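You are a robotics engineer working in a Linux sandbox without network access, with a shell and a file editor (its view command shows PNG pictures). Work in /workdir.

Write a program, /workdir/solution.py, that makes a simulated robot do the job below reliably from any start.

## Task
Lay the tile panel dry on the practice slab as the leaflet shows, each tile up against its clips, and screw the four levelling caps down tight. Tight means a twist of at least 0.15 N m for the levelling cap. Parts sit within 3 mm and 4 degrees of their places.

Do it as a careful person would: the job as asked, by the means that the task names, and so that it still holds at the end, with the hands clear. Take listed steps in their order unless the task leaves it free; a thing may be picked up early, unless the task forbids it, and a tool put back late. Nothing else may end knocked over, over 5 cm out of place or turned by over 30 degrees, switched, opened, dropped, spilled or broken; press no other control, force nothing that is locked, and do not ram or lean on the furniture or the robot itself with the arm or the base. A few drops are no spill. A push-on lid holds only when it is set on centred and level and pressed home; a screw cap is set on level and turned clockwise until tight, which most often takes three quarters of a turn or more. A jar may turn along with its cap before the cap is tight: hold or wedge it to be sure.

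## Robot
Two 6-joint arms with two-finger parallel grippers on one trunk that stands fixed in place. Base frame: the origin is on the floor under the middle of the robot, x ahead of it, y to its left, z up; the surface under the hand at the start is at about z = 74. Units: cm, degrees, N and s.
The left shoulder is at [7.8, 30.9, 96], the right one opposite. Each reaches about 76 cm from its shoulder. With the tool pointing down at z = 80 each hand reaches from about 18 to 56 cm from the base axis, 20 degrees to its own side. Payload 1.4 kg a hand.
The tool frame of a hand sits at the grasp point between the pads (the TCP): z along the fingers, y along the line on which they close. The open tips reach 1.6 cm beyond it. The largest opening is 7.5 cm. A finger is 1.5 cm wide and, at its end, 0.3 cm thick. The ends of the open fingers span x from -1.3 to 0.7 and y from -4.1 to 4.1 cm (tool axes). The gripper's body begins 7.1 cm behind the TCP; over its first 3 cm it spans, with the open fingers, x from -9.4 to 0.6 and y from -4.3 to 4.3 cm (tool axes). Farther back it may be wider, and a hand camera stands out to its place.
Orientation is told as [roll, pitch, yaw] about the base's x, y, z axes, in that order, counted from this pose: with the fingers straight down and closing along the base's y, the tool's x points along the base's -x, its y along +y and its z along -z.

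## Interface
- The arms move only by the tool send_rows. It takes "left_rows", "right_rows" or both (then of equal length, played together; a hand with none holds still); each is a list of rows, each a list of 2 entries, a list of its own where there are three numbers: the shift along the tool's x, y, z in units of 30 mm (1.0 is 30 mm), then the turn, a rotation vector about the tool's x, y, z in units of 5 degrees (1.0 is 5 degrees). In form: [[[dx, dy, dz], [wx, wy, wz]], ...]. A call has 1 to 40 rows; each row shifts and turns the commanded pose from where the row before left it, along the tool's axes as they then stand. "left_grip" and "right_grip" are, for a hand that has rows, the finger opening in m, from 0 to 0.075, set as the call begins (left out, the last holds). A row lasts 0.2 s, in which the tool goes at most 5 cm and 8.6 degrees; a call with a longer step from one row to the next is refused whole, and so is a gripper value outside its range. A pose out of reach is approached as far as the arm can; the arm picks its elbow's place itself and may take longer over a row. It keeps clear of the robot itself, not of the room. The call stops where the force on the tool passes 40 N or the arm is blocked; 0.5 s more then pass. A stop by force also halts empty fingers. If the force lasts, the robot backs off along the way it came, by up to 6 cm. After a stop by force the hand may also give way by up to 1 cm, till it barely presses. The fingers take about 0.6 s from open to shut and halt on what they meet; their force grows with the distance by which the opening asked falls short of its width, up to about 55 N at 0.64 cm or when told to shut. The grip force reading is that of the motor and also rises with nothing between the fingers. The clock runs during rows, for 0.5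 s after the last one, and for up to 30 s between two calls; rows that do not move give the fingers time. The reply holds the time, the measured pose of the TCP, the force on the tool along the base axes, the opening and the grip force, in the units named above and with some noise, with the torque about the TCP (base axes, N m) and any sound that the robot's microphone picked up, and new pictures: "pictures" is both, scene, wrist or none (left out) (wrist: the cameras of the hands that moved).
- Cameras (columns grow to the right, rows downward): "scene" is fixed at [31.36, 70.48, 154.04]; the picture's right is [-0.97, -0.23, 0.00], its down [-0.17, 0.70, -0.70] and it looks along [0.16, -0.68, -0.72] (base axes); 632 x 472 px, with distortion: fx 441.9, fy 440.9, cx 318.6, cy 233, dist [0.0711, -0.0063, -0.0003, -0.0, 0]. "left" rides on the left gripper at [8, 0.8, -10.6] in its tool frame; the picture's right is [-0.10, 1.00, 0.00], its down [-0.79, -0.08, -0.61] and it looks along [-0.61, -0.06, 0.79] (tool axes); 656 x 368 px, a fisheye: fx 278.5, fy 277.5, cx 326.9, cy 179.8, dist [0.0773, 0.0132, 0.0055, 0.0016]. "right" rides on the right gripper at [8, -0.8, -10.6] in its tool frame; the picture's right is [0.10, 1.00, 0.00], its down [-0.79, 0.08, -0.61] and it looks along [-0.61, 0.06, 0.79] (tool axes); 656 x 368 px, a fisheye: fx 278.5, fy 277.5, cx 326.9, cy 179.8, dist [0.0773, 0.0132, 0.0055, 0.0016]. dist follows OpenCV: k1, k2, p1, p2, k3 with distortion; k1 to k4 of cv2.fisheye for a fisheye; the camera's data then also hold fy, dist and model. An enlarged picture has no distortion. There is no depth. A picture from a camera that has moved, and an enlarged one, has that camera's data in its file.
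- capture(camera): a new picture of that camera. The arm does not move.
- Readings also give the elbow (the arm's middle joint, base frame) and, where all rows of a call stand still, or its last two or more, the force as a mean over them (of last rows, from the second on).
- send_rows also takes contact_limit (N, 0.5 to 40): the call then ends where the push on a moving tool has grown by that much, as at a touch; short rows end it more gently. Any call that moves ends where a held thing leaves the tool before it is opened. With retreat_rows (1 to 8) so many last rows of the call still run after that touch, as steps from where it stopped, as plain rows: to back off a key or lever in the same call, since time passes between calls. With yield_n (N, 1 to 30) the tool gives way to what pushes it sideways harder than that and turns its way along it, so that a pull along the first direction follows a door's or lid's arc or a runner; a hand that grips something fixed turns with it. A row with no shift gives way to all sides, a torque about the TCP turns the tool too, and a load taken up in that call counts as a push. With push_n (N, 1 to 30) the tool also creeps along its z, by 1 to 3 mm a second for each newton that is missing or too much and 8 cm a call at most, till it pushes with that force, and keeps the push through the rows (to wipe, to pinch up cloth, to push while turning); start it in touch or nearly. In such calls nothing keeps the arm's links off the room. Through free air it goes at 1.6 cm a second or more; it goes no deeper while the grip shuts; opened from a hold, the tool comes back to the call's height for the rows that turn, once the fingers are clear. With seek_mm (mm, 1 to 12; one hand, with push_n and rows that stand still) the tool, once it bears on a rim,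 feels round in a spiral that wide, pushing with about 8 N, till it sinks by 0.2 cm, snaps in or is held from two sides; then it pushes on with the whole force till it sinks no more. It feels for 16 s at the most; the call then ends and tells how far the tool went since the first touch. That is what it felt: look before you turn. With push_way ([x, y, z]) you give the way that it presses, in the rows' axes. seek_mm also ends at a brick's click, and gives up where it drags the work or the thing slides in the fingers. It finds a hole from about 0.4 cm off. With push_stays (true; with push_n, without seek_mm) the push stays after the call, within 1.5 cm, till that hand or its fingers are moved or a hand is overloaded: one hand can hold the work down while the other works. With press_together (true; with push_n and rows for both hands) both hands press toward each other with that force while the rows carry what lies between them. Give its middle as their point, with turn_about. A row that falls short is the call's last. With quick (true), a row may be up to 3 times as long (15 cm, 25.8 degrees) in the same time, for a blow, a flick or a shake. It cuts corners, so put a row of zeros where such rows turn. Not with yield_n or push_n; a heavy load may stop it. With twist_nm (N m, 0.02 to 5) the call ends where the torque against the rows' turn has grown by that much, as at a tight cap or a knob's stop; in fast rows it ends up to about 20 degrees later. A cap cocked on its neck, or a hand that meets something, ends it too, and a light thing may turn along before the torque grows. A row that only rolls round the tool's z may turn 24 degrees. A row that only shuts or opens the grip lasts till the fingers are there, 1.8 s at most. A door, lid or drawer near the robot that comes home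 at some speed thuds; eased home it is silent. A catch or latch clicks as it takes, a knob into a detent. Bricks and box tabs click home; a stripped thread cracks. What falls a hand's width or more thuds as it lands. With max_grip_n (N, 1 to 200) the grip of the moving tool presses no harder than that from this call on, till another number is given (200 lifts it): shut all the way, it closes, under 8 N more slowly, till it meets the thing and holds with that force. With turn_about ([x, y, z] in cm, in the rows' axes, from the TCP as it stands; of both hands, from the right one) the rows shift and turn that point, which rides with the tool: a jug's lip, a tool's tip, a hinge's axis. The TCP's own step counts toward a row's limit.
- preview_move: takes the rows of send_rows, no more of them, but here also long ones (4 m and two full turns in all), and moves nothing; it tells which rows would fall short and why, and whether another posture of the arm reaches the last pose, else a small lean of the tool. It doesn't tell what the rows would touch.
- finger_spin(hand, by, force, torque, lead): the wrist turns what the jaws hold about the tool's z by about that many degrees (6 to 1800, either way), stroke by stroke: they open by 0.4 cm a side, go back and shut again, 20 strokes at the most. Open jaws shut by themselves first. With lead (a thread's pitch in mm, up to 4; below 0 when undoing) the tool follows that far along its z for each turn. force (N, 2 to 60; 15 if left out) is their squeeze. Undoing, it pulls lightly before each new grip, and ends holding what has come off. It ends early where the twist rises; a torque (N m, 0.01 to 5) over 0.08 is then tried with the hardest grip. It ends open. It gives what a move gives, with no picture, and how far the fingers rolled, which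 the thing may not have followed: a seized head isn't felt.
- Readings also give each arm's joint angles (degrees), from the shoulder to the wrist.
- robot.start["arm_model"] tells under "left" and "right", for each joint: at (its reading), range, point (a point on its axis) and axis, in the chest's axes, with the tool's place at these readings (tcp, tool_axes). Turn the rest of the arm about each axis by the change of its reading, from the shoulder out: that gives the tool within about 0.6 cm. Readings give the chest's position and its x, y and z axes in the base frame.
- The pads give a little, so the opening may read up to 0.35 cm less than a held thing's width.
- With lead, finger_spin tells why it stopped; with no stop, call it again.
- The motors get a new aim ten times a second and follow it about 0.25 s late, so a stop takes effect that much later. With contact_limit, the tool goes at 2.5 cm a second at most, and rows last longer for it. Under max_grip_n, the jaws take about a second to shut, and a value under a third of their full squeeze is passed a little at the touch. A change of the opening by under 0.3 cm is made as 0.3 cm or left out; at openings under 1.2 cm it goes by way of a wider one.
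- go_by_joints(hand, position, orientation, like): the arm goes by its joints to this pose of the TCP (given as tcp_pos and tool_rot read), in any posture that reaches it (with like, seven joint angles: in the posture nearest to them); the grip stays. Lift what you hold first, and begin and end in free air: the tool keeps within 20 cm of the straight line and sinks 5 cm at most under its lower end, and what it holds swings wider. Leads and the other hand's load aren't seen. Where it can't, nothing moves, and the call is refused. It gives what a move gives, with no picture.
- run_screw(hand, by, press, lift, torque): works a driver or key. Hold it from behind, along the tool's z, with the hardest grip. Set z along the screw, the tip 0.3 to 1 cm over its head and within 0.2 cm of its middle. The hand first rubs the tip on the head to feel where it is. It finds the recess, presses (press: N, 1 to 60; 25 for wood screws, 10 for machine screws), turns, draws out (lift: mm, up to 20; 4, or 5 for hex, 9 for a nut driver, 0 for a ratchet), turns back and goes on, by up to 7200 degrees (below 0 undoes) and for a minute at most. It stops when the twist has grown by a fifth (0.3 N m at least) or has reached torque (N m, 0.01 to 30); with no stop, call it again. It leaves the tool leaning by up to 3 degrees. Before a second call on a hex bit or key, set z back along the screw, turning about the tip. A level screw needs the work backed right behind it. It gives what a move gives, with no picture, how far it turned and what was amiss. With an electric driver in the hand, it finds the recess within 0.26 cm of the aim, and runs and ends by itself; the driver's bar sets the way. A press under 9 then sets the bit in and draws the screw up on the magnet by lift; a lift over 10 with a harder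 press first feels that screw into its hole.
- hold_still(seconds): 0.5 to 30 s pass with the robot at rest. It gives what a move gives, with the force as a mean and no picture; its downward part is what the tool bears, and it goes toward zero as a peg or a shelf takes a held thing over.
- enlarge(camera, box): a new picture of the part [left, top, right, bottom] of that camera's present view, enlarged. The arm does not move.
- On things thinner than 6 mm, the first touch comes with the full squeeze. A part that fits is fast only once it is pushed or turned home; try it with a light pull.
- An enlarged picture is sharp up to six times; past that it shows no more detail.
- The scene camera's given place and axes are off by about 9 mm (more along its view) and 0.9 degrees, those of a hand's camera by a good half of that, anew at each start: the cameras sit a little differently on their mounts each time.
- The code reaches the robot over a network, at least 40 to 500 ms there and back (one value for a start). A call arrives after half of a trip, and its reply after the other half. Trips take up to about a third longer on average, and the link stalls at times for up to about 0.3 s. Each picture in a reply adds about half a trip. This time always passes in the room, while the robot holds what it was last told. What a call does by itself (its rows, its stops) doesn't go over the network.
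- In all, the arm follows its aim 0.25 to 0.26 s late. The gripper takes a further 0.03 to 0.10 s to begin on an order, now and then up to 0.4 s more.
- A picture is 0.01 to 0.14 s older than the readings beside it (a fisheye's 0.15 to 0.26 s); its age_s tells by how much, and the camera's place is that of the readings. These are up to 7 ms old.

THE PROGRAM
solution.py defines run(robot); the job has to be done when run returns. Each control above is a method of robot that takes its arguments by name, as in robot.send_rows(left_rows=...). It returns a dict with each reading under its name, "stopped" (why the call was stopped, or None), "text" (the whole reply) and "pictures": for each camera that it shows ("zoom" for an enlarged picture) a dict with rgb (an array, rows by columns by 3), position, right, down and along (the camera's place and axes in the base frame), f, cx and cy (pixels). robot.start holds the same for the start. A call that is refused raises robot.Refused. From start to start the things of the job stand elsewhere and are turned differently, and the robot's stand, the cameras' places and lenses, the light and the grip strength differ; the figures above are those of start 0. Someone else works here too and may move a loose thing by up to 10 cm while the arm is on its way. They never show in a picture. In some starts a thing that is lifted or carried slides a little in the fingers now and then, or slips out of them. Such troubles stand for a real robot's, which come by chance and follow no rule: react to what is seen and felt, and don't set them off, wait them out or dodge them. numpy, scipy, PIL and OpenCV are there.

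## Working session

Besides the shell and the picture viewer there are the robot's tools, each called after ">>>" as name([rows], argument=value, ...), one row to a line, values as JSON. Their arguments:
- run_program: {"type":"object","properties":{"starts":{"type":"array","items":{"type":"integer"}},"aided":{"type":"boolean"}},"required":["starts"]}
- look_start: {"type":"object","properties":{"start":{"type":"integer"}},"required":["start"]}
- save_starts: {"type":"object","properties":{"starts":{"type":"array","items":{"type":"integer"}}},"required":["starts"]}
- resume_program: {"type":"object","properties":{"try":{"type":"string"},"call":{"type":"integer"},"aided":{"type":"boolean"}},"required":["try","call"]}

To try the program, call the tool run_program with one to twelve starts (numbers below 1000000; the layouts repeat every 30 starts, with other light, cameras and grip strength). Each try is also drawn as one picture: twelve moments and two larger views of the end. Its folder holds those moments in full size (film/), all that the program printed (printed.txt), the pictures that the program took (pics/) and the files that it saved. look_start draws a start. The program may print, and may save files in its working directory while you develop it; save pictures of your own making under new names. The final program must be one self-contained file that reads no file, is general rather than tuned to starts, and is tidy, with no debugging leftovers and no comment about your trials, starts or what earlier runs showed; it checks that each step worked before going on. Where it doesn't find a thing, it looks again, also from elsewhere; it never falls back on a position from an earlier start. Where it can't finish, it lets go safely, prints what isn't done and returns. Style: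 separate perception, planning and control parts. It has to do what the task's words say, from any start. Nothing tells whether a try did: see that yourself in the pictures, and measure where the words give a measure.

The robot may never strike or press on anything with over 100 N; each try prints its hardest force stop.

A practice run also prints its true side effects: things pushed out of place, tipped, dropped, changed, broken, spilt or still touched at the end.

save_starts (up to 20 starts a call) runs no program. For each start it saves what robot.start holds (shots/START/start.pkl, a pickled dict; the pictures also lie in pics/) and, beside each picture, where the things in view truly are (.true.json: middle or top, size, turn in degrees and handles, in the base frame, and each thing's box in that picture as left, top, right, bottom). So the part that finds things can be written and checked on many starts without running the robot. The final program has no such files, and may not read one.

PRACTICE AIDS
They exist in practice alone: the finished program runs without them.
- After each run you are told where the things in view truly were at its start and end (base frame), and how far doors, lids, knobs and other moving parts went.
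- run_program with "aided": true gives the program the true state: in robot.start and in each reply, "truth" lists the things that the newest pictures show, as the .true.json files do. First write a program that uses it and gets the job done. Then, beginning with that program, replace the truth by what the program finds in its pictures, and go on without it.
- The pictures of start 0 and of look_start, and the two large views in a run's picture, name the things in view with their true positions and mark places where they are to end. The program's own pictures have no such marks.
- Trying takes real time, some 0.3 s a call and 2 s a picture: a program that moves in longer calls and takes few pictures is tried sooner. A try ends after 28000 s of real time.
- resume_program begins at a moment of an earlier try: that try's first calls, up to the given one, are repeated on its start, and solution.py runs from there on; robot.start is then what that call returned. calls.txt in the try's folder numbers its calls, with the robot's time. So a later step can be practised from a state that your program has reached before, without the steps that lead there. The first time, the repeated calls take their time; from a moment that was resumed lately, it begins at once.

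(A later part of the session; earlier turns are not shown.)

```bash
cd /workdir/dev && python3 vw.py 012_start24 zn 126 134 140 143 148 151 && sed -n 200,300p ../runs/012_start24/printed.txt | cut -c1-130 | grep -v "level\|hover"
```

```text
   #376 grip 0.91 0.76 [ 0.09  0.   -0.04  0.05 -0.4   0.1 ] True
   #379 grip 0.85 0.76 [ 0.01  0.   -0.01 -0.07 -0.01 -0.04] True
  #379 put True [-0.  10.2  1.5] yaw-90 t-1 r-0 0.0 [ 0. -1.  0.]
   slide [ 0.  -0.8 -1.2] miss [-0.03 -0.12  0.07] [-0.01  0.25  0.16]
   slide [ 0.  -0.8 -1.2] miss [-0.07 -0.16  0.04] [ 0.48  0.05 -0.11]
   #386 grip 0.79 0.70 [-0.09 -0.   -0.02 -0.02 -0.11  0.01] True
   seen [-0.04 -0.18  0.11  0.32  0.03 -0.02]
   #392 inspect None True 0.95 [-0.04 -0.07  0.08 -0.37 -0.06 -0.03] sd [0.01 0.03 0.07 0.42 0.64 0.11] True
#395 the white tile in the middle row at y = -10: left [-11.1  32.1   0.8] yaw0 t20 r-0 cost 0.0
   at 1 [ 0.21  0.01 -0.05 -0.06 -0.23 -0.07]
   width 4.9 5.0
   #401 grip 0.91 0.80 [ 0.02 -0.01 -0.02  0.01  0.07 -0.12] True
   #404 grip 0.94 0.80 [ 0.01  0.01 -0.01 -0.1  -0.05 -0.01] True
  #404 put True [  0.  -10.3   1.8] yaw-90 t21 r-0 0.0 [0. 1. 0.]
   slide [ 0.   0.8 -1.2] miss [ 0.05  0.13 -0.09] [-0.42 -0.43 -0.  ]
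   slide [ 0.   0.8 -1.2] miss [ 0.07  0.16 -0.03] [-0.71 -0.48  0.03]
   #411 grip 0.86 0.47 [-0.27  0.05 -0.02 -0.57 -2.72 -1.09] True
   seen [ 0.06 -0.15  0.18 -3.43 -0.6   1.19]
   #417 inspect None True 0.99 [ 0.02 -0.    0.01  0.14  0.01 -0.08] sd [0.01 0.05 0.07 0.28 0.42 0.13] True
#421 the green tile in the far row at y = -10: right [-13.5 -24.7   0.9] yaw4 t30 r0 cost 0.7
   at 0 [-0.11  0.02  0.01 -0.18  0.39  0.04]
   width 4.9 5.0
   #426 grip 0.68 0.82 [ 0.04  0.   -0.03 -0.32 -0.12 -0.1 ] True
   #429 grip 0.69 0.82 [ 0.02 -0.   -0.01  0.19  0.01  0.  ] True
  #429 put True [  6.1 -10.8   1.8] yaw90 t29 r-0 0.5 [0. 1. 0.]
   slide [ 0.   0.8 -1.2] miss [-0.06  0.01  0.14] [ 0.03  0.18 -0.04]
   slide [ 0.   0.8 -1.2] miss [-0.09  0.07  0.15] [-1.2  -0.13  0.24]
   #435 grip 0.74 0.66 [-0.01 -0.    0.01 -0.03  0.01  0.03] True
   seen [-0.01  0.09  0.22 -0.83 -0.02  0.1 ]
   #441 inspect None True 0.94 [ 0.73  0.18  0.14 -0.47  0.06  0.1 ] sd [0.01 0.05 0.06 0.22 0.42 0.12] False
  #441 push ('right', '[ 8.7 -9.4  1.9] yaw-0 t27 r0', np.float64(1.1))
   at 0 [-0.06  0.09  0.01 -0.18  0.26 -0.22]
   pushed 1.0 [-0.09  0.22  0.43 -0.05 -0.12  0.  ]
   #451 inspect None True 1.0 [-0.04  0.05  0.1  -0.19 -0.02 -0.07] sd [0.03 0.02 0.04 0.52 0.45 0.42] True
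#455 the white tile in the far row at y = 0: left [ 1.8 40.   0.8] yaw2 t10 r0 cost 0.5
   at 0 [ 0.03  0.06 -0.03 -0.02 -0.27  0.07]
   width 4.94 5.0
   #460 grip 0.91 0.80 [ 0.01 -0.    0.05 -0.04  0.   -0.05] True
   #463 grip 0.88 0.80 [ 0.01  0.   -0.   -0.2   0.11  0.11] True
  #463 put True [6.1 0.1 1.7] yaw-90 t11 r-0 0.5 [0. 1. 0.]
   slide [ 0.   0.8 -1.2] miss [ 0.    0.19 -0.05] [-0.5  -0.29  0.25]
   slide [ 0.   0.8 -1.2] miss [ 0.05  0.17 -0.  ] [-0.61 -0.41  0.21]
   #469 grip 0.95 0.76 [-0.01  0.   -0.    0.09 -0.09 -0.1 ] True
   seen [-0.01  0.14  0.07 -0.63 -0.24  0.26]
   #475 inspect None True 0.99 [ 0.74  0.04  0.01 -0.31  0.08  0.36] sd [0.01 0.04 0.08 0.32 0.55 0.12] False
  #475 push ('left', '[8.8 0.  1.9] yaw-0 t20 r0', np.float64(0.8))
   at 0 [-0.01  0.11  0.1  -0.01 -0.13 -0.12]
   pushed 1.0 [-0.04  0.01  0.27 -0.01 -0.21  0.08]
   #485 inspect None True 0.99 [-0.07  0.02  0.02  0.32 -0.82  0.25] sd [0.03 0.02 0.05 0.59 0.37 0.38] True
#488 the green tile in the far row at y = 10: left [-10.5  40.1   0.6] yaw-0 t-1 r-0 cost 0.7
   at 0 [ 0.    0.22 -0.12 -0.16 -0.28  0.15]
   width 4.96 5.0
   #493 grip 0.92 0.79 [ 0.04 -0.02 -0.08  0.22  0.49 -0.87] True
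   #496 grip 0.82 0.77 [ 0.    0.01  0.01 -0.13  0.26 -0.13] True
  #496 put True [ 6.1 10.3  1.5] yaw-91 t0 r0 1.6 [ 0. -1.  0.]
   slide [ 0.  -0.8 -1.2] miss [-0.29 -0.25 -0.1 ] [-0.24  0.26 -0.15]
   slide [ 0.  -0.8 -1.2] miss [-0.36 -0.26 -0.08] [ 0.77  0.07 -0.66]
   #502 grip 0.88 0.77 [-0.   -0.02 -0.02  0.18 -0.4   0.33] True
   seen [-0.33 -0.21  0.03  0.38  0.33 -1.  ]
   #508 inspect None True 0.97 [ 0.41 -0.17  0.11  1.36  0.36 -0.79] sd [0.01 0.03 0.08 0.46 0.8  0.13] False
  #508 push ('left', '[8.7 9.4 1.8] yaw-0 t10 r0', np.float64(0.8))
   at 0 [-0.2   0.01 -0.02 -0.06 -0.07 -0.06]
   pushed 1.0 [ 0.05  0.08  0.05 -0.03 -0.27  0.15]
   #518 inspect None True 0.89 [-0.06 -0.02  0.1   0.06  0.99  0.38] sd [0.02 0.01 0.05 0.59 0.41 0.29] True
#521 the green tile in the near row at y = 10: left [ 2.2 32.1  0.6] yaw-0 t-1 r0 cost 0.7
   at 0 [ 0.01  0.1   0.05 -0.09 -0.03 -0.3 ]
   width 4.94 5.0
   #526 grip 0.87 0.74 [-0.01 -0.01 -0.06  0.23  0.47 -0.25] True
   #529 grip 0.80 0.78 [ 0.02  0.01  0.45 -0.67 -4.15  0.38] True
   #532 grip 0.80 0.78 [-0.   -0.    0.   -0.    0.02  0.04] True
  #532 put True [-6.  10.2  2. ] yaw-90 t-4 r-0 0.5 [ 0. -1.  0.]
   slide [ 0.  -0.8 -1.2] miss [ 0.   -0.16  0.03] [-0.05  0.16  0.09]
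   slide [ 0.  -0.8 -1.2] miss [ 0.03 -0.15 -0.01] [ 0.72 -0.45 -0.11]
   #538 grip 0.88 0.78 [-0.    0.   -0.    0.08 -0.09 -0.03] True
   seen [ 0.01 -0.12  0.09  0.68 -0.34 -0.11]
   #544 inspect None True 0.9 [-0.73 -0.12  0.16  1.11  0.33  0.06] sd [0.01 0.02 0.08 0.52 0.98 0.12] False
  #544 push ('left', '[-9.8  9.4  1.9] yaw-0 t27 r0', np.float64(0.7))
   at 0 [-0.11  0.12 -0.08  0.12  0.18 -0.19]
   pushed 1.0 [-0.1   0.1  -0.09  0.27  0.15  0.02]
   #554 inspect None True 0.63 [-0.06  0.02  0.07 -0.19 -0.32 -0.04] sd [0.05 0.01 0.04 0.36 0.23 0.46] True
#557 the green tile in the near row at y = -10: left [-10.6  24.1   0.7] yaw2 t9 r0 cost 1.0
```

View /workdir/dev/view/a.png

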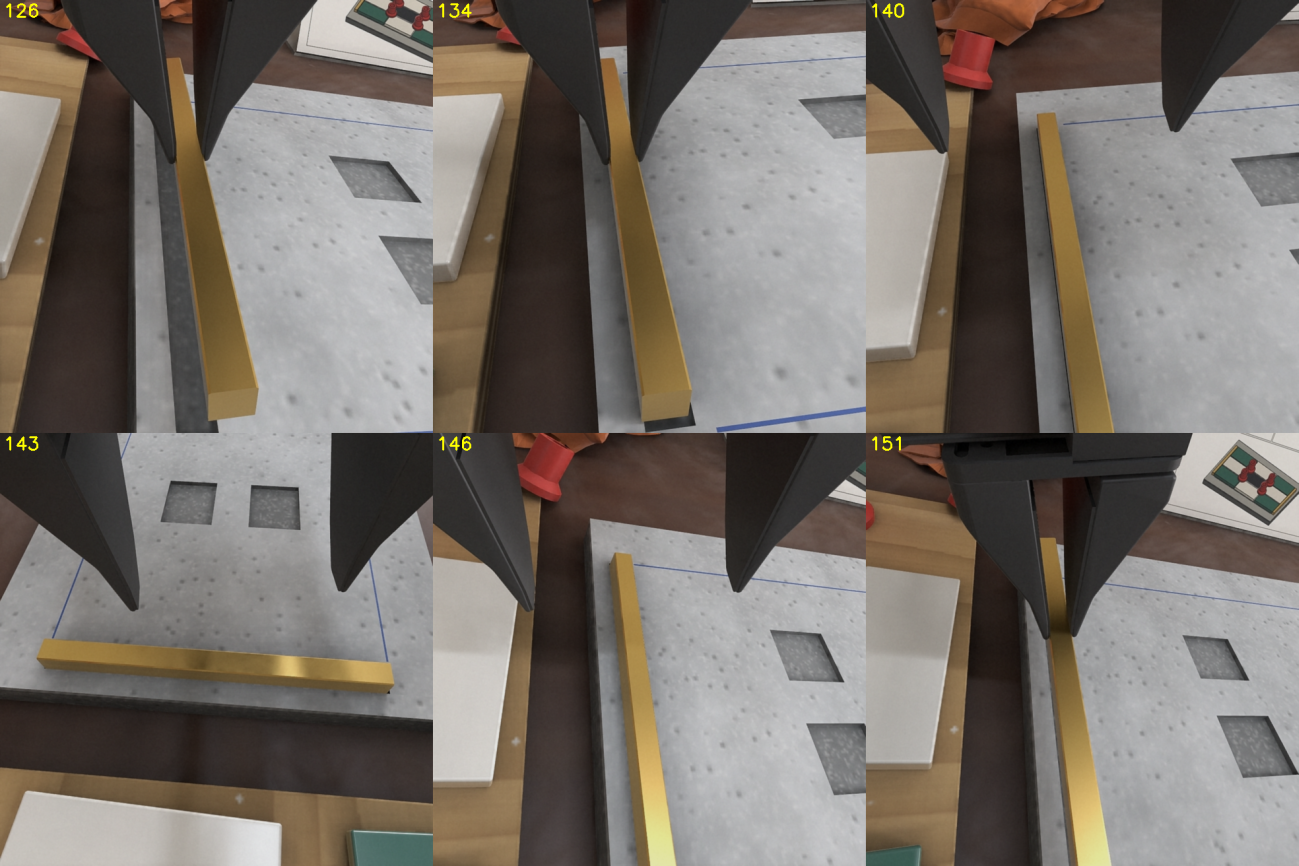

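```bash
cd /workdir/dev && cat src/30_vision.py src/55_scene.py
```

```text
# =============================================================================
# Perception: pictures, and fitting the edges of a known shape to them
# =============================================================================

def colour_space(colours):
    red, green, blue = np.moveaxis(np.maximum(colours, 0) + 0.04, -1, 0)
    return np.stack([np.log(red / green), np.log(blue / green), np.log((red + green + blue) / 3)], -1)


def likeness(kind, colours):
    """From 0 to 1, how well the colours suit a kind of thing."""
    features = colour_space(colours)
    apart = np.min([(((features - np.float32(middle)) / np.float32(widths)) ** 2).sum(axis=-1)
                    for middle, widths in kind.colours], axis=0)
    return 1 / (1 + (apart / 6) ** 2)


class View:
    """One picture with its lens; its colours are given against the slab's grey."""

    def __init__(self, picture, grey):
        self.image = cv2.GaussianBlur(np.float32(picture["rgb"] / grey), (0, 0), 0.6)
        self.size = np.array(self.image.shape[1::-1])
        self.focal = np.array([picture["f"], picture.get("fy", picture["f"])])
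        self.centre = np.array([picture["cx"], picture["cy"]])
        self.bend = np.asarray(picture["dist"], float) if picture.get("model") == "fisheye" else None

    def project(self, points):
        """Pixels of points given in the camera's frame."""
        if self.bend is None:
            return points[..., :2] / np.maximum(points[..., 2:], 1e-3) * self.focal + self.centre
        aside = np.hypot(points[..., 0], points[..., 1])
        angle = np.arctan2(aside, points[..., 2])
        bent = angle * np.polyval([*self.bend[::-1], 1.0], angle * angle)
        return points[..., :2] * (bent / np.maximum(aside, 1e-9))[..., None] * self.focal + self.centre

    def rays(self, pixels):
        """Directions, in the camera's frame, in which the pixels look."""
        flat = (np.asarray(pixels, float) - self.centre) / self.focal
        if self.bend is None:
            return unit(np.concatenate([flat, np.ones_like(flat[..., :1])], -1))
        bent = angle = np.linalg.norm(flat, axis=-1, keepdims=True)
        for _ in range(8):
            angle = (angle + bent / np.polyval([*self.bend[::-1], 1.0], angle * angle)) / 2
        return np.concatenate([unit(flat) * np.sin(angle), np.cos(angle)], -1)

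    def shows(self, points, border=4):
        pixels = self.project(points)
        inside = ((pixels > border) & (pixels < self.size - 1 - border)).all(axis=-1)
        return inside & (unit(points)[..., 2] > 0.42)

    def colours(self, pixels):
        """Colours at a grid of pixels."""
        return cv2.remap(self.image, np.float32(pixels), None, cv2.INTER_LINEAR,
                         borderMode=cv2.BORDER_REPLICATE)


@dataclass
class Look:
    """The pictures taken from one place: a wide one first, then enlarged ones."""
    views: list
    eye: np.ndarray
    tool: np.ndarray
    opening: float
    anchored: bool = False

    def in_camera(self, points):
        return apply(inverse(self.eye), points)

    def behind_hand(self, points, margin):
        to_tool = inverse(self.tool)
        hand = hand_shape(round(self.opening, 1))
        return hand.hides(apply(to_tool, self.eye[:3, 3]), apply(to_tool, points), margin)

    def hidden(self, points, others):
        """Which points lie behind the hand or the other parts, or too close to them to tell."""
        result = self.behind_hand(points, 0.12)
        eye = self.eye[:3, 3]
        sight = unit(points - eye)
        for part in others:
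            shape, to_part = part.kind.shape, inverse(part.pose)
            centre = apply(part.pose, shape.centre) - eye
            near = centre @ centre - (sight @ centre) ** 2 < (shape.radius + 0.3) ** 2
            if near.any():
                result[near] |= shape.hides(apply(to_part, eye), apply(to_part, points[near]), 0.1)
        return result

    def sees(self, points):
        return self.views[0].shows(self.in_camera(points)) & ~self.behind_hand(points, 0.2)


def visible_edges(shape, placed, look, others):
    """The edge points of a shape that the camera should see, and which of them are its outline.

    Also gives the share of the outline that nothing else hides."""
    eye = apply(inverse(placed), look.eye[:3, 3])
    sight = unit(eye - shape.points)
    one, other = (sight * shape.one).sum(axis=1), (sight * shape.other).sum(axis=1)
    outline = ((one > 0) != (other > 0)) & ~shape.marked | (shape.owner < 0)
    crease = (np.minimum(one, other) > 0.15) & (((shape.one * shape.other).sum(axis=1) < 0.6) | shape.marked)
    index = np.flatnonzero(outline | crease)
    for i, solid in enumerate(shape.solids if len(shape.solids) > 1 else ()):
        foreign = shape.owner[index] != i
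        index = index[~(foreign & solid.crossed(eye, shape.points[index], 0.01))]
        beyond = shape.points[index] - 2 * shape.radius * sight[index]
        outline[index] &= ~((shape.owner[index] != i) & solid.crossed(eye, beyond))
    whole = max(1, outline[index].sum())
    if others is not None:
        index = index[~look.hidden(apply(placed, shape.points[index]), others)]
    return index, outline[index], whole


class Trace:
    """The edge points of a placed shape in one view, and what the picture holds across them.

    slope tells how many pixels each point moves outward for a twist of the shape; strength tells,
    for each point and each of the offsets, how much it looks like the shape's edge there.
    Points that a sharper view shows are left out. Where a part is sunk in the slab, its outline is the slab's rim.
    """

    def __init__(self, kind, placed, look, view, visible, reach, sharper=()):
        shape, (index, outline, _) = kind.shape, visible
        points = apply(placed, shape.points[index])
        shown = view.shows(look.in_camera(points))
        for other in sharper:
            shown &= ~other.shows(look.in_camera(points))
        self.index, self.outline, points = index[shown], outline[shown], points[shown]
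        self.count = len(self.index)
        if self.count == 0:
            return
        sunk = (points[:, 2] < 0) & over_slab(points) & (kind in (TRIM, CLIP))
        points[sunk, 2] = 0.0
        seen = look.in_camera(points)
        self.pixels = view.project(seen)
        flow = np.stack([view.project(seen + 1e-3 * axis) - self.pixels for axis in look.eye[:3, :3]], -1) / 1e-3
        along = unit(np.einsum("nij,nj->ni", flow, shape.along[self.index] @ placed[:3, :3].T))
        across = np.stack([-along[:, 1], along[:, 0]], 1)
        gain = np.einsum("ni,nij->nj", across, flow)
        outward = (shape.one + shape.other)[self.index] @ placed[:3, :3].T
        sign = np.where((gain * outward).sum(axis=1) < 0, -1.0, 1.0)[:, None]
        self.across, self.gain = across * sign, gain * sign
        free = self.gain - np.outer(self.gain[:, 2] * sunk, UP)
        self.slope = np.concatenate([free, np.radians(np.cross(points - placed[:3, 3], free))], 1)
        self.step = 0.5 if reach <= 4 else 1.0
        self._read(kind, view, along, reach)

    def _read(self, kind, view, along, reach):
        near, far = round(1 / self.step), round(2 / self.step)
        count = math.ceil(reach / self.step) + far
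        offsets = np.arange(-count, count + 1) * self.step
        line = self.pixels[:, None] + self.across[:, None] * offsets[:, None]
        profile = sum(view.colours(line + k * along[:, None]) for k in (-1, 0, 1)) / 3
        self.offsets = offsets[far:-far]
        inner, outer = profile[:, far - near:-far - near], profile[:, far + near:near - far]
        self.contrast = np.linalg.norm(inner - outer, axis=-1)
        relative = self.contrast / (np.linalg.norm(inner + outer, axis=-1) / 2 + 0.25)
        alike = likeness(kind, profile)
        inside, outside = alike[:, :-2 * far], alike[:, 2 * far:]
        if kind.sort == "slab":
            plausible = inside * ((inner - outer).sum(axis=-1) > 0)
        else:
            plausible = np.where(self.outline[:, None], (0.15 + 0.85 * inside) * (1 - 0.7 * outside),
                                 0.5 * np.minimum(inside, outside))
        self.strength = plausible * relative ** 2 / (relative ** 2 + 0.07 ** 2)

    def matches(self, expected, tolerance):
        """For each point the offset and the strength of the best edge near where it is expected."""
        before, at, after = self.contrast[:, :-2], self.contrast[:, 1:-1], self.contrast[:, 2:]
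        strength = self.strength[:, 1:-1] * (at >= before) * (at > after)
        nearness = np.exp(-0.5 * ((self.offsets[1:-1] - expected[:, None]) / tolerance) ** 2)
        best = np.arange(self.count), np.argmax(strength * nearness * np.sqrt(at), axis=1)
        bend = np.minimum(before[best] - 2 * at[best] + after[best], -1e-6)
        between = np.clip(0.5 * (before[best] - after[best]) / bend, -0.5, 0.5)
        return self.offsets[1:-1][best[1]] + between * self.step, strength[best]


@dataclass
class Fit:
    """agreement: the share of the visible outline that the picture bears out;
    seen: the share of the whole outline that is visible."""
    pose: np.ndarray
    spread: np.ndarray
    agreement: float
    seen: float

    def holds(self, agreement=0.6, seen=0.25):
        return self.agreement >= agreement and self.seen >= seen


def search_twist(trace, spread, offset, information, doubt):
    """The twist that brings most edge points onto edges.

    Twists are drawn from the spread; the best of them are pulled in on ever sharper edges."""
    rows = np.arange(0, trace.count, 1 + trace.count // 160)
    slope = trace.slope[rows]
    twists = np.random.default_rng(0).standard_normal((1200, 6)) @ np.linalg.cholesky(spread).T
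    twists[0] = 0

    def read(table):
        cells = np.rint((twists @ slope.T - trace.offsets[0]) / trace.step).astype(int) + 1
        return np.pad(table, ((0, 0), (1, 1)))[np.arange(len(rows)), cells.clip(0, table.shape[1] + 1)]

    def ranked(support):
        penalty = 0.003 * (((twists + offset) @ information) * (twists + offset)).sum(axis=1)
        return twists[np.argsort(penalty - read(support).mean(axis=1))]

    for blur, kept in zip(np.geomspace(max(doubt / 3, 1.2), 0.8, 4), (40, 24, 12, 6)):
        apart = trace.offsets[:, None] - trace.offsets
        bell = np.exp(-0.5 * (apart / blur) ** 2) * trace.step
        mass = trace.strength[rows] @ bell
        pull = trace.strength[rows] @ (bell * apart) / (mass + 1e-3)
        support = np.tanh(mass / 2)
        twists = ranked(support)[:kept]
        for _ in range(3):
            weighted = slope.T * read(support)[:, None] / (4 * blur ** 2)
            push = np.einsum("kin,kn->ki", weighted, read(pull)) * 1.4 - (twists + offset) @ information
            twists = twists + np.linalg.solve(weighted @ slope + information, push[..., None])[..., 0]
    return ranked(support)[0]


def refine_twist(kind, traces, offset, information, tolerance):
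    """The twist that fits the nearest edges best, with its spread and the share of edges that bear it out.

    Blur and rounded edges make an outline look a little wider or narrower; that is fitted too."""
    outline = np.concatenate([trace.outline for trace in traces])
    pixels_per_cm = np.concatenate([np.linalg.norm(trace.gain, axis=1) for trace in traces])
    slope = np.c_[np.concatenate([trace.slope for trace in traces]), outline * np.hypot(0.3, 0.012 * pixels_per_cm)]
    noise = np.hypot(0.35, 0.015 * pixels_per_cm)
    found = [trace.matches(np.zeros(trace.count), tolerance * 1.5) for trace in traces]
    offsets, strength = (np.concatenate(column) for column in zip(*found))
    prior, usual = linalg.block_diag(information, 1.0), np.r_[-offset, kind.growth / 0.33]
    twist = np.r_[np.zeros(6), usual[6]]
    for _ in range(5):
        misfit = (offsets - slope @ twist) / (noise * tolerance)
        weights = strength / (1 + misfit ** 2) ** 2 / noise ** 2 / 3
        total = prior + slope.T @ (slope * weights[:, None])
        twist = np.linalg.solve(total, slope.T @ (weights * offsets) + prior @ usual)
    support = (np.abs(offsets - slope @ twist) < 2.2 * noise) & (strength > 0.12)
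    weights = np.where(outline, 1.0, min(0.3, 0.2 * outline.sum() / max(1, (~outline).sum())))
    return twist[:6], np.linalg.inv(total)[:6, :6], float(support @ weights / max(weights.sum(), 1))


def fit_shape(kind, guess, spread, look, others=()):
    """Fits a kind's shape to the pictures, from a guess at its pose with that spread.

    others are the parts that may hide it; with None, not even the hand can."""
    information, placed = np.linalg.inv(spread), guess

    def traces(views, reach):
        visible = visible_edges(kind.shape, placed, look, others)
        found = [Trace(kind, placed, look, view, visible, reach, views[i + 1:]) for i, view in enumerate(views)]
        return [trace for trace in found if trace.count], visible[2]

    def searched(view, doubted):
        for trace in traces([view], 1)[0]:
            doubt = np.sqrt(np.einsum("ni,ij,nj->n", trace.slope, doubted, trace.slope).mean())
            if doubt > 0.8 and trace.count >= 8:
                trace = traces([view], min(3 * doubt + 2, 40))[0][0]
                return moved(placed, search_twist(trace, doubted, twist_between(guess, placed), information, doubt))
        return placed

    for scale in (1.0, 0.35):
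        placed = searched(look.views[0], spread * scale ** 2)
    for views in [look.views[:1]] + [look.views] * (len(look.views) > 1):
        for tolerance in (3.0, 1.8, 1.5):
            found, whole = traces(views, min(4, 2 * tolerance))
            if sum(trace.count for trace in found) < 8:
                return Fit(guess, spread, 0.0, 0.0)
            twist, narrowed, agreement = refine_twist(kind, found, twist_between(guess, placed), information, tolerance)
            placed = moved(placed, twist)
        if len(views) < len(look.views):
            placed = searched(look.views[-1], np.linalg.inv(information + np.linalg.inv(narrowed) / 6))
    return Fit(placed, narrowed, agreement, sum(trace.outline.sum() for trace in found) / whole)


WORK_AREA = np.array([(-22.5, -58.0), (23.0, 56.0)])
FARTHEST_SIGHT = 48.0


def colour_match(part, look, others):
    """How well the colours suit the part where it should show, and the share of it that shows."""
    points, normals = part.kind.shape.skin
    points = apply(part.pose, points)
    facing = (unit(look.eye[:3, 3] - points) * (normals @ part.pose[:3, :3].T)).sum(axis=1)
    points, facing = points[facing > 0], facing[facing > 0]
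    view, seen = look.views[0], look.in_camera(points)
    weights = facing * (view.shows(seen) & ~look.hidden(points, others))
    alike = likeness(part.kind, view.colours(view.project(seen)[None])[0])
    return float(alike @ weights / max(weights.sum(), 1e-6)), float(weights.sum() / facing.sum())


def sight_spread(look, point, across, along, turns):
    """A spread that is widest along the line of sight to a point."""
    sight = unit(point - look.eye[:3, 3])
    spread = spread_of(across, turns)
    spread[:3, :3] += np.outer(sight, sight) * along ** 2
    return spread


def rolled_over(kind, guess):
    """A pose and, for a trim, the same on its edge and on its side."""
    return [guess @ turned_about(np.eye(4), X_AXIS * roll, kind.shape.centre)
            for roll in ((0, 45, -45, 90) if kind is TRIM else (0,))]


def flat_guesses(kind, look):
    """Poses at which a tile or a trim may lie, from where its colour fills an oblong of its size."""
    half = kind.shape.corners.max(axis=0)
    low = np.maximum(WORK_AREA[0] - 5, look.eye[:2, 3] - 36)
    high = np.minimum(WORK_AREA[1], look.eye[:2, 3] + 36)
    top = TopView(look, low, high, BOARD_Z + min(half[2], 0.5 + half[:2].min() / 5), 0.3)
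    alike, scores = likeness(kind, top.colours), []
    yaws = np.arange(0, 180, 9 if kind.sort == "tile" else 4)
    for yaw in yaws:
        inside, share = top.mean(alike, half[:2], yaw)
        around, _ = top.mean(alike, half[:2] + 1.2, yaw, hole=tuple(half[:2] + 0.5))
        scores.append((inside - 0.8 * around) * np.minimum(share / 0.6, 1))
    for guess in top.peaks(scores, yaws, 1.2, 0.25, 8):
        guess[2, 3], sight = BOARD_Z, guess[:3, 3] - look.eye[:3, 3]
        rises = (1.0, 2.0) if over_slab(guess[:3, 3], 1.0) else (0.0,)
        poses = [rolled for rise in rises for rolled in rolled_over(kind, shifted(guess, sight * rise / sight[2]))]
        yield [(p, sight_spread(look, p[:3, 3], 0.4, 0.8, turns)) for p in poses for turns in ((2, 2, 3), (9, 9, 4))]


@functools.cache
def attitudes(kind):
    """Rotations in which a clip or a cap may rest, with a penalty for the less common ones."""
    spins = np.arange(0, 180, 15) if kind is CLIP else [0]
    leans = (0, 18, 34, 65, 90, 110) if kind is CLIP else (0, 18, 36, 65, 99, 180)
    rows = [(turn(UP * way) @ turn(X_AXIS * lean) @ turn(UP * spin), 0.04 * (lean > 0) + 0.03 * (lean > 40))
            for lean in leans for way in (range(0, 360, 20) if lean % 180 else [0]) for spin in spins]
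    return columns(rows)


def blobs(kind, look, known):
    """The sight lines of each patch of a kind's colour that no known part explains."""
    view = look.views[0]
    pixels = np.argwhere(ndimage.binary_opening(likeness(kind, view.image) > 0.4))[:, ::-1]
    rays = view.rays(pixels) @ look.eye[:3, :3].T
    ranges = (BOARD_Z - look.eye[2, 3]) / np.minimum(rays[:, 2], -1e-3)
    points = look.eye[:3, 3] + rays * ranges[:, None]
    fresh = ((points[:, :2] > WORK_AREA[0]) & (points[:, :2] < WORK_AREA[1] + 3)).all(axis=1) & (ranges < FARTHEST_SIGHT)
    fresh[fresh] = ~look.hidden(points[fresh] + 3 * rays[fresh], known)
    mask = np.zeros(view.image.shape[:2], bool)
    mask[pixels[fresh, 1], pixels[fresh, 0]] = True
    labels = ndimage.label(mask)[0][pixels[:, 1], pixels[:, 0]]
    areas = np.bincount(labels, (ranges / view.focal[0]) ** 2)
    for label in np.flatnonzero((areas > 4) & (areas < 45)):
        patch = rays[labels == label]
        if label and areas[label] < 19:
            yield patch
        if label and areas[label] > 15:
            along = (patch - patch.mean(axis=0)) @ np.linalg.svd(patch - patch.mean(axis=0), full_matrices=False)[2][0]
            yield from np.array_split(patch[np.argsort(along)], max(2, round(areas[label] / 12)))


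def lump_guesses(kind, look, known):
    """Poses at which a clip or a cap may rest, from how well their outlines suit a patch of colour."""
    rotations, penalties = attitudes(kind)
    corners = (kind.shape.corners - kind.shape.centre) @ rotations.transpose(0, 2, 1)
    angles = np.radians(np.arange(0, 360, 15))
    circle = np.stack([np.cos(angles), np.sin(angles)], 1)
    for rays in blobs(kind, look, known):
        sight = unit(rays.mean(axis=0))
        plane = np.linalg.svd(sight[None])[2][1:]
        rough = (BOARD_Z + 1.0 - look.eye[2, 3]) / sight[2]
        patch = (rays @ plane.T / (rays @ sight)[:, None] @ circle.T).max(axis=0) + 0.3 / look.views[0].focal[0]
        outlines = (corners @ plane.T / (1 + corners @ sight / rough)[..., None] @ circle.T).max(axis=1)
        sizes = np.clip(outlines.mean(axis=1) / patch.mean(), rough - 2.5, rough + 2.5)
        misfits = patch * sizes[:, None] - outlines
        shifts = misfits @ circle / (len(circle) / 2)
        costs = np.sqrt(((misfits - shifts @ circle.T) ** 2).mean(axis=1)) + penalties + 0.02 * np.abs(sizes - rough)
        upright, lying = np.flatnonzero(penalties == 0), np.flatnonzero(rotations[:, 2, 2] < 0.1)
        guesses = []
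        for i in dict.fromkeys([*upright[np.argsort(costs[upright])[:2]], *np.argsort(costs)[:4], *lying[np.argsort(costs[lying])[:2]]]):
            centre = look.eye[:3, 3] + sight * sizes[i] + shifts[i] @ plane
            turns = (7, 7, 7) if penalties[i] else (2, 2, 7)
            guesses.append((pose(centre - rotations[i] @ kind.shape.centre, rotations[i]),
                            sight_spread(look, centre, 0.2, 0.8, turns)))
        yield guesses


def unrest(part):
    """A penalty for a pose in which a part can hardly be at rest."""
    skin = apply(part.pose, part.kind.shape.skin[0])
    lowest, leaning = apply(part.pose, part.kind.shape.corners)[:, 2].min(), lean_of(part.pose) > 8
    if SLAB.shape.distance(skin * (1, 1, 0)).min() <= 0:
        gap = max(-SLAB.shape.distance(skin).min(), lowest - 1.5, 0.0)
    else:
        levels = (TABLE_Z,) if 8 < lean_of(part.pose) < 50 else (TABLE_Z, BOARD_Z)
        gap = min(abs(lowest - level) for level in levels)
    return 0.04 * leaning + 0.25 * max(0.0, gap - 0.3) ** 2


def settle(part):
    """Refines the pose of a part that seems to lie flat on a board or the table by taking it that it does."""
    axes = part.pose[:3, :3].T * np.sign(part.pose[2, :3])[:, None]
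    lean = turn_between(axes[axes[:, 2].argmax()], UP)
    if norm(lean) > 5 or over_slab(part.centre):
        return
    corners = apply(turned_about(part.pose, lean, part.centre), part.kind.shape.corners)
    drop = min(np.array([TABLE_Z, BOARD_Z]) - corners[:, 2].min(), key=abs)
    spread = spread_at(part.spread, part.centre - part.pose[:3, 3])
    gain = spread[:, 2:5] @ np.linalg.inv(spread[2:5, 2:5] + np.diag([0.15 + max(0.0, abs(drop) - 0.5), 0.4, 0.4]) ** 2)
    twist = gain @ (drop, *lean[:2])
    part.pose = shifted(turned_about(part.pose, twist[3:], part.centre), twist[:3])


def overlap(one, other):
    return other.distance(apply(one.pose, one.kind.shape.skin[0])).min() < -0.45 or norm(one.centre - other.centre) < (
        0.8 if TRIM in (one.kind, other.kind) else 2.0)


class Scene:
    """The parts, as far as they have been seen."""

    def __init__(self):
        self.parts = []

    def others(self, part):
        return [other for other in self.parts if other is not part]

    def lacking(self, credit=0.0):
        return [kind for kind, count in STOCK.items()
                if sum(part.kind is kind and part.credit >= credit for part in self.parts) < count]

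    @staticmethod
    def judge(kind, guess, spread, look, others, least_shown=0.35):
        """Fits a part. Its credit tells how well edges and colours bear it out; None if too little shows."""
        fit = fit_shape(kind, guess, spread, look, others)
        part = Part(kind, fit.pose, fit.spread)
        colour, shown = colour_match(part, look, others)
        part.credit = fit.agreement * min(1.0, 0.3 + colour) if min(fit.seen, shown) > least_shown else None
        return part

    def search(self, kind, look):
        """Takes up the parts of a kind that show and are not known yet."""
        for guesses in lump_guesses(kind, look, self.parts) if kind in (CLIP, CAP) else flat_guesses(kind, look):
            if any(overlap(Part(kind, guesses[0][0]), part) for part in self.parts if part.kind is kind):
                continue
            trials = [self.judge(kind, guess, spread, look, self.parts, 0.55) for guess, spread in guesses]
            best = max(trials, key=lambda part: (part.credit or 0) - unrest(part))
            rivals = [part for part in self.parts if overlap(best, part)]
            inside = ((best.centre[:2] > WORK_AREA[0]) & (best.centre[:2] < WORK_AREA[1])).all()
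            if (inside and (best.credit or 0) - unrest(best) > (0.4 if kind in (CLIP, CAP) else 0.6)
                    and all(best.credit > part.credit and not part.placed for part in rivals)):
                self.parts = [part for part in self.parts if part not in rivals] + [best]
                settle(best)
        ranked = sorted((part for part in self.parts if part.kind is kind), key=lambda part: (not part.placed, -part.credit))
        self.parts = [part for part in self.parts if part not in ranked[STOCK[kind]:]]

    def recheck(self, part, look):
        """Measures a known part again. Gives whether it is there, or None if the look can't tell."""
        others = self.others(part)
        if norm(part.centre - look.eye[:3, 3]) > FARTHEST_SIGHT or colour_match(part, look, others)[1] < 0.4:
            return None
        trial = self.judge(part.kind, part.pose, part.spread + spread_of(0.12, 0.7), look, others)
        if trial.credit is None:
            return None
        if trial.credit < 0.8:
            wider = self.judge(part.kind, part.pose, part.spread + spread_of(0.5, 5.0), look, others)
            trial = wider if (wider.credit or 0) > trial.credit + 0.08 else trial
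        if trial.credit > 0.55:
            part.pose, part.spread, part.credit = trial.pose, trial.spread, (part.credit + trial.credit) / 2
            settle(part)
        return trial.credit > 0.55

    def refine(self, part, look):
        """Adds a close look to what is known of a part's pose. Gives whether it showed."""
        others = self.others(part)
        trials = [self.judge(part.kind, part.pose, part.spread + spread_of(0.03, 0.2), look, others, 0.25)]
        if (trials[0].credit or 0) < 0.8:
            trials += [self.judge(part.kind, guess, spread_of(0.5, 5.0), look, others, 0.25)
                       for guess in rolled_over(part.kind, part.pose)]
        best = max(trials, key=lambda trial: (trial.credit or 0) + 0.1 * (trial is trials[0]))
        self.last = best  # DEV
        if (best.credit or 0) < 0.6:
            return False
        part.pose, part.spread = best.pose, best.spread
        return True

    def update(self, look):
        """Measures the loose parts in view, forgets those that are gone and searches for what is lacking."""
        doubted = [part for part in self.parts if not part.placed and self.recheck(part, look) is False]
        self.parts = [part for part in self.parts if part not in doubted]
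        for kind in self.lacking(0.78):
            self.search(kind, look)
        for part in doubted:
            others = self.parts
            if (part.kind in self.lacking() and colour_match(part, look, others)[0] > 0.45
                    and not any(overlap(part, other) for other in others)):
                self.parts.append(part)
```

```bash
cd /workdir/runs && for r in 012_start24 012_start0 012_start2; do ls -l --time-style=full-iso $r | awk '{print $7, $9}' | tr '\n' ' '; echo; ls $r/pics/*.png | wc -l; done; head -3 012_start24/calls.txt | cut -c1-200; sed -n 320,340p 012_start24/calls.txt | cut -c1-120; ls -l --time-style=full-iso 012_start24/pics | awk '{print $7,$9}' | sed -n '2,4p;200,203p'
```

```text
  00:00:00.000000000 calls.txt 22:18:19.455390644 film 00:00:00.000000000 film.png 22:16:32.682764401 pics 22:16:47.455387799 printed.txt 22:16:47.455387799 rec.pkl 21:34:45.629138591 solution.py 
250
  00:00:00.000000000 calls.txt 21:52:14.451342256 film 00:00:00.000000000 film.png 21:50:44.176446136 pics 21:51:16.199340455 printed.txt 21:51:16.199340455 rec.pkl 21:34:42.812602591 solution.py 
99
  00:00:00.000000000 calls.txt 22:03:43.055363546 film 00:00:00.000000000 film.png 22:01:56.914103240 pics 22:02:24.139361106 printed.txt 22:02:24.139361106 rec.pkl 21:34:47.111309873 solution.py 
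190
1 3.4 s send_rows
2 7.1 s send_rows
3 8.2 s send_rows
320 634.2 s send_rows
321 634.7 s enlarge
322 639.4 s send_rows
323 640.4 s send_rows
324 640.9 s enlarge
325 643.4 s send_rows
326 645.6 s send_rows
327 647.8 s send_rows
328 649.9 s send_rows
329 653.2 s send_rows
330 654.2 s send_rows
331 654.7 s enlarge
332 656.1 s send_rows
333 657.2 s send_rows
334 659.9 s send_rows
335 661.1 s send_rows
336 662.1 s send_rows
337 662.5 s enlarge
338 669.0 s send_rows
339 672.3 s send_rows
340 673.4 s send_rows
00:00:00.000000000 000_left.json
00:00:00.000000000 000_left.png
00:00:00.000000000 000_right.json
00:00:00.000000000 293_right.json
00:00:00.000000000 293_right.png
00:00:00.000000000 294_zoom.json
00:00:00.000000000 294_zoom.png
```

```bash
cd /workdir/dev && python3 vw.py 012_start2 wn 398 400 406 408 && grep -v "level\|hover" ../runs/012_start2/printed.txt | cut -c1-140 | head -130
```

```text
#45 the edge trim at y = 16: right [  3.2 -28.2   1. ] yaw-75 t46 r0 cost 1.2
   at 0 [ 0.07 -0.01  0.18  0.2  -0.83 -0.24]
   width 0.86 1.0
   #50 grip 0.95 0.67 [-0.15 -0.01 -0.03  0.15 -0.6  -0.17] False
   #53 grip 0.95 0.67 [ 0.04 -0.01 -0.    0.25 -0.15 -0.01] True
  #53 put True [-0.6 15.9  1.8] yaw0 t45 r3 0.1 [ 1. -1.  0.]
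   slide [ 0.8 -0.  -1.2] miss [ 0.09 -0.26 -0.1 ] [-0.17  0.31 -0.23]
   slide [ 0.8 -0.  -1.2] miss [ 0.17 -0.27 -0.  ] [-0.28  0.07 -0.36]
   slide [ 0.8 -0.8 -1.2] miss [ 0.21 -0.07 -0.03] [ 0.47 -0.13 -0.3 ]
   slide [ 0.8 -0.8 -1.2] miss [ 0.31 -0.34 -0.06] [ 0.24  0.02 -0.33]
   #61 grip 0.97 0.67 [ 0.02 -0.01 -0.04  0.17 -0.51  0.01] True
   seen [ 0.07 -0.04  0.02  0.21 -0.47 -0.2 ]
   #67 inspect None True 0.86 [-0.    0.05 -0.21  1.04  0.09  0.07] sd [0.25 0.03 0.15 2.28 0.99 0.16] None
   #70 inspect -80 True 0.93 [0.09 0.   0.04 1.16 0.02 0.05] sd [0.02 0.02 0.03 0.93 0.13 0.11] True
#73 the edge trim at y = -16: right [  9.4 -31.3   1.2] yaw90 t9 r-22 cost 2.6
   at 0 [-0.03 -0.04 -0.    0.09  0.34 -0.08]
   width 0.9 1.0
   #78 grip 0.81 0.53 [ 0.03 -0.    0.05 -0.35  0.22 -0.28] False
   #81 grip 1.00 0.53 [ 0.01 -0.    0.02 -0.08 -0.11 -0.04] True
  #81 put True [ -0.2 -16.1   2. ] yaw-0 t10 r3 0.0 [ 1. -1.  0.]
   slide [ 0.8 -0.  -1.2] miss [0.24 0.05 0.17] [-0.08 -0.22 -0.  ]
   slide [ 0.8 -0.  -1.2] miss [0.22 0.01 0.24] [-0.07 -0.13  0.11]
   slide [ 0.8 -0.8 -1.2] miss [ 0.33 -0.06  0.26] [-0.11 -0.4   0.36]
   slide [ 0.8 -0.8 -1.2] miss [ 0.3  -0.31  0.14] [ 0.46 -0.59 -0.14]
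   #89 grip 1.00 0.53 [ 0.05 -0.    0.02  0.08  0.67  0.11] True
   seen [ 0.08 -0.11  0.14  0.47  0.25 -0.02]
   #95 inspect None True 0.98 [ 0.17  0.03 -0.14  2.5  -1.19 -0.04] sd [0.17 0.02 0.14 1.81 0.79 0.1 ] None
   #98 inspect -80 True 0.86 [ 0.05  0.03  0.12  1.48 -0.26 -0.05] sd [0.02 0.01 0.05 0.98 0.29 0.1 ] True
#101 the clip at x = 3, y = 5: right [ -5.5 -39.8   2. ] yaw-90 t30 r-0 cost 0.5
   at 0 [ 0.07 -0.12  0.09  0.   -0.34 -0.13]
   width 1.28 1.46
   #106 grip 0.79 0.69 [-0.01  0.01 -0.07 -0.15 -0.67 -0.23] False
   #109 grip 0.81 0.69 [-0.01 -0.   -0.01  0.06  0.61  0.02] True
  #109 put True [2.1 4.9 2.8] yaw0 t36 r6 0.0 [-1. -1.  0.]
   slide [-0.8 -0.8 -1.2] miss [-0.05 -0.11 -0.02] [ 0.18 -0.36  0.04]
   #114 grip 0.82 0.68 [-0.03  0.    0.04  0.03  0.15  0.03] True
   seen [-0.02 -0.    0.01  0.41 -0.24  0.11]
   #120 inspect None True 0.9 [-0.06 -0.01  0.01 -0.1  -0.92  0.15] sd [0.01 0.01 0.02 0.33 0.39 0.32] True
#123 the clip at x = 3, y = -5: right [ -3.  -28.3   2. ] yaw0 t30 r0 cost 0.3
   at 0 [-0.11 -0.03 -0.14  0.11  0.28  0.05]
   width 0.22 0.29
   #128 grip 0.86 0.66 [ 0.   -0.    0.01 -0.15 -0.39 -0.22] True
   #131 grip 0.90 0.64 [-0.    0.    0.01  0.07  0.14 -0.09] True
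  #131 put True [ 2.4 -5.9  2.8] yaw89 t36 r-6 0.0 [-1. -1.  0.]
   slide [-0.8 -0.8 -1.2] miss [-0.07 -0.16 -0.04] [ 0.28 -0.42  0.24]
   #136 grip 0.90 0.64 [-0.03 -0.    0.05 -0.06  0.28  0.01] True
   seen [-0.07 -0.02 -0.    0.12 -0.44  0.35]
   #142 inspect None True 0.89 [-0.07 -0.02 -0.13 -0.18 -0.    0.24] sd [0.01 0.02 0.03 2.35 0.33 0.27] None
   #145 inspect -80 True 0.81 [-0.06 -0.02 -0.13  0.1   0.    0.21] sd [0.01 0.01 0.04 0.94 0.37 0.24] True
#148 the clip at x = -3, y = 5: right [ -2.7 -21.1   2.1] yaw-96 t20 r0 cost 0.1
   at 0 [-0.17 -0.16 -0.04 -0.16  0.27  0.15]
   width 0.22 0.29
   #153 grip 0.80 0.69 [ 0.01  0.01 -0.06 -0.25 -0.25 -0.03] True
   #156 grip 0.90 0.69 [ 0.02 -0.01 -0.03  0.08 -0.06 -0.03] True
  #156 put True [-3.   4.8  2.9] yaw90 t26 r-6 0.0 [-1. -1.  0.]
   slide [-0.8 -0.8 -1.2] miss [-0.08 -0.11 -0.02] [ 0.38 -0.56  0.33]
   #161 grip 0.90 0.69 [-0.01 -0.01  0.01  0.08  0.14 -0.05] True
   seen [-0.08 -0.02  0.01  0.38 -0.71  0.42]
   #167 inspect None True 0.9 [-0.05 -0.07  0.04 -0.15  0.05  0.25] sd [0.01 0.01 0.03 0.6  0.26 0.27] True
#175 the clip at x = -3, y = -5: right [ -2.7 -34.2   2.1] yaw0 t10 r0 cost 0.0
   at 0 [-0.1  -0.04 -0.13 -0.15  0.18  0.19]
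   width 0.22 0.29
   #180 grip 0.91 0.66 [ 0.03  0.01 -0.01 -0.09  0.08 -0.32] True
   #183 grip 0.96 0.66 [ 0.01  0.   -0.01  0.07  0.    0.02] True
  #183 put True [-3.  -5.1  2.8] yaw90 t4 r-6 0.0 [-1.  1.  0.]
   slide [-0.8  0.8 -1.2] miss [-0.1   0.13 -0.  ] [ 0.09 -0.36  0.17]
   #188 grip 0.93 0.66 [ 0.01 -0.01 -0.01  0.14 -0.02  0.  ] True
   seen [-0.06 -0.01  0.03  0.07 -0.56 -0.01]
   #194 inspect None True 0.98 [-0.09  0.02  0.05 -0.11  0.01  0.07] sd [0.01 0.01 0.04 0.6  0.27 0.25] True
#198 the white tile in the middle row at y = 10: left [ 1.5 40.1  0.8] yaw2 t38 r-0 cost 0.5
   at 0 [-0.01 -0.06  0.07 -0.03 -0.12  0.04]
   width 4.9 5.0
   #203 grip 0.96 0.82 [ 0.1  -0.    0.07  0.05  0.38  0.15] True
   #206 grip 0.57 0.82 [-0.44 -0.03 -0.17  0.69 -6.43  0.04] True
   #209 grip 0.85 0.84 [ 0.41  0.04  0.22 -0.61  6.32 -0.  ] True
   #212 grip 0.93 0.84 [-0.01  0.    0.01 -0.03 -0.04  0.01] True
  #212 put True [-0.  10.8  2. ] yaw-90 t38 r-0 0.0 [ 0. -1.  0.]
   #219 grip 0.61 0.82 [-0.39 -0.05 -0.    1.32 -9.49  0.39] True
   #222 grip 0.47 0.82 [-0.  0. -0.  0.  0. -0.] True
  #222 put True [-0.2 10.9  2.1] yaw-89 t28 r7 0.5 [-0. -1.  0.]
   #230 grip 0.89 0.84 [ 0.34  0.05  0.06 -1.11  4.96 -0.44] True
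   #233 grip 0.93 0.84 [ 0.   -0.   -0.01 -0.07  0.01  0.08] True
  #233 put True [-0.  10.8  2. ] yaw-90 t34 r0 0.2 [ 0. -1.  0.]
   slide [ 0.  -0.8 -1.2] miss [-0.06 -0.15  0.06] [-0.12 -0.17  0.18]
   slide [ 0.  -0.8 -1.2] miss [-0.09 -0.32  0.08] [ 0.29 -0.21 -0.33]
   #240 grip 0.95 0.57 [-0.06 -0.01  0.01  0.02  0.36 -0.12] True
   seen [-0.08 -0.2   0.05  0.61 -0.03 -0.01]
   #246 inspect None True 0.97 [-0.07 -0.06  0.04 -0.07 -0.07 -0.02] sd [0.01 0.06 0.05 0.21 0.55 0.12] True
#250 the white tile in the middle row at y = -10: right [-17.6 -41.4   0.8] yaw-48 t30 r-0 cost 0.3
   at 0 [ 0.   -0.17 -0.1  -0.07 -0.09 -0.01]
   width 4.9 5.0
   #255 grip 0.94 0.83 [ 0.05  0.01  0.04 -0.    0.08  0.01] False
   #258 grip 0.81 0.83 [ 0.01 -0.   -0.01 -0.21 -0.3   0.12] True
  #258 put True [ -0.  -10.6   1.7] yaw90 t29 r-0 0.1 [0. 1. 0.]
   slide [ 0.   0.8 -1.2] miss [-0.13  0.13  0.07] [0.14 0.11 0.21]
   slide [ 0.   0.8 -1.2] miss [-0.11  0.26  0.11] [ 0.42 -0.11  0.32]
   #265 grip 0.90 0.55 [ 0.02  0.   -0.01  0.06  0.17 -0.07] True
   seen [-0.1   0.21  0.04  0.3  -0.12  0.23]
   #271 inspect None True 0.99 [-0.09  0.1   0.01  0.02  0.16  0.07] sd [0.01 0.05 0.06 0.23 0.47 0.13] True
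#274 the black tile in the middle row at y = 0: right [-13.2 -31.2   0.7] yaw-2 t38 r0 cost 0.5
   at 0 [-0.09 -0.16 -0.15  0.01  0.29 -0.18]
   width 4.9 5.0
   #279 grip 0.92 0.81 [ 0.12  0.   -0.06 -0.02 -0.09 -0.14] True
   #282 grip 0.91 0.81 [ 0.02  0.   -0.03 -0.09  0.22 -0.07] True
  #282 put True [ 0.  -0.4  1.6] yaw90 t38 r0 0.0 [ 0. -1.  0.]
   slide [ 0.  -0.8 -1.2] miss [-0.07 -0.09  0.01] [0.45 0.01 0.21]
   slide [ 0.  -0.8 -1.2] miss [ 0.   -0.25  0.01] [ 0.39  0.06 -0.19]
   #289 grip 1.00 0.48 [-0.01 -0.02  0.01  0.07 -0.02  0.06] True
   seen [-0.04 -0.14  0.04  0.28  0.02 -0.16]
   #295 inspect None True 0.99 [-0.08 -0.   -0.01 -0.13  0.18 -0.11] sd [0.01 0.06 0.06 0.21 0.49 0.25] True
#299 the white tile in the far row at y = 0: left [-11.3  32.1   0.7] yaw0 t46 r0 cost 3.9
   at 0 [-0.14 -0.   -0.15  0.11  0.22  0.31]
   width 4.9 5.0
   #304 grip 0.99 0.81 [0.05 0.01 0.04 0.02 0.12 0.17] True
   #307 grip 0.96 0.81 [-0.01 -0.01  0.03  0.12  0.09  0.15] True
  #307 put True [5.6 0.7 2.2] yaw-90 t45 r14 3.2 [-0.  1.  0.]
   slide [-0.   0.8 -1.2] miss [ 0.08  0.05 -0.01] [ 0.01 -0.06  0.1 ]
   slide [-0.   0.8 -1.2] miss [ 0.12  0.24 -0.11] [-0.32 -0.05 -0.08]
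   #313 grip 0.98 0.75 [-0.04  0.01  0.04 -0.09 -0.   -0.03] True
   seen [ 0.02  0.09 -0.05 -0.31 -0.   -0.14]
   #319 inspect None True 0.91 [ 0.65  0.03 -0.01  0.13 -0.09 -0.12] sd [0.01 0.07 0.04 0.17 0.58 0.15] False
  #319 push ('right', '[8.5 0.  1.7] yaw-0 t46 r0', np.float64(2.5))
   at 1 [-0.18 -0.02 -0.27 -0.09  0.17  0.12]
   pushed 1.0 [-0.01 -0.04  0.21 -0.18 -0.32 -0.11]
   #332 inspect None True 0.99 [-0.03  0.09  0.01 -0.08 -0.48  0.11] sd [0.04 0.03 0.03 0.52 0.42 0.72] True
#336 the green tile in the far row at y = 10: left [-0.  32.1  0.9] yaw0 t30 r-0 cost 2.0
   at 0 [ 0.14 -0.09  0.17  0.   -0.18  0.12]
   width 4.9 5.0
#340 STOPPED stopped in row 7 (left hand): the held thing left the tool; the commanded pose is now the measured one
#348 the green tile in the far row at y = 10: left [-0.2 32.   0.9] yaw-0 t30 r-0 cost 2.1
```

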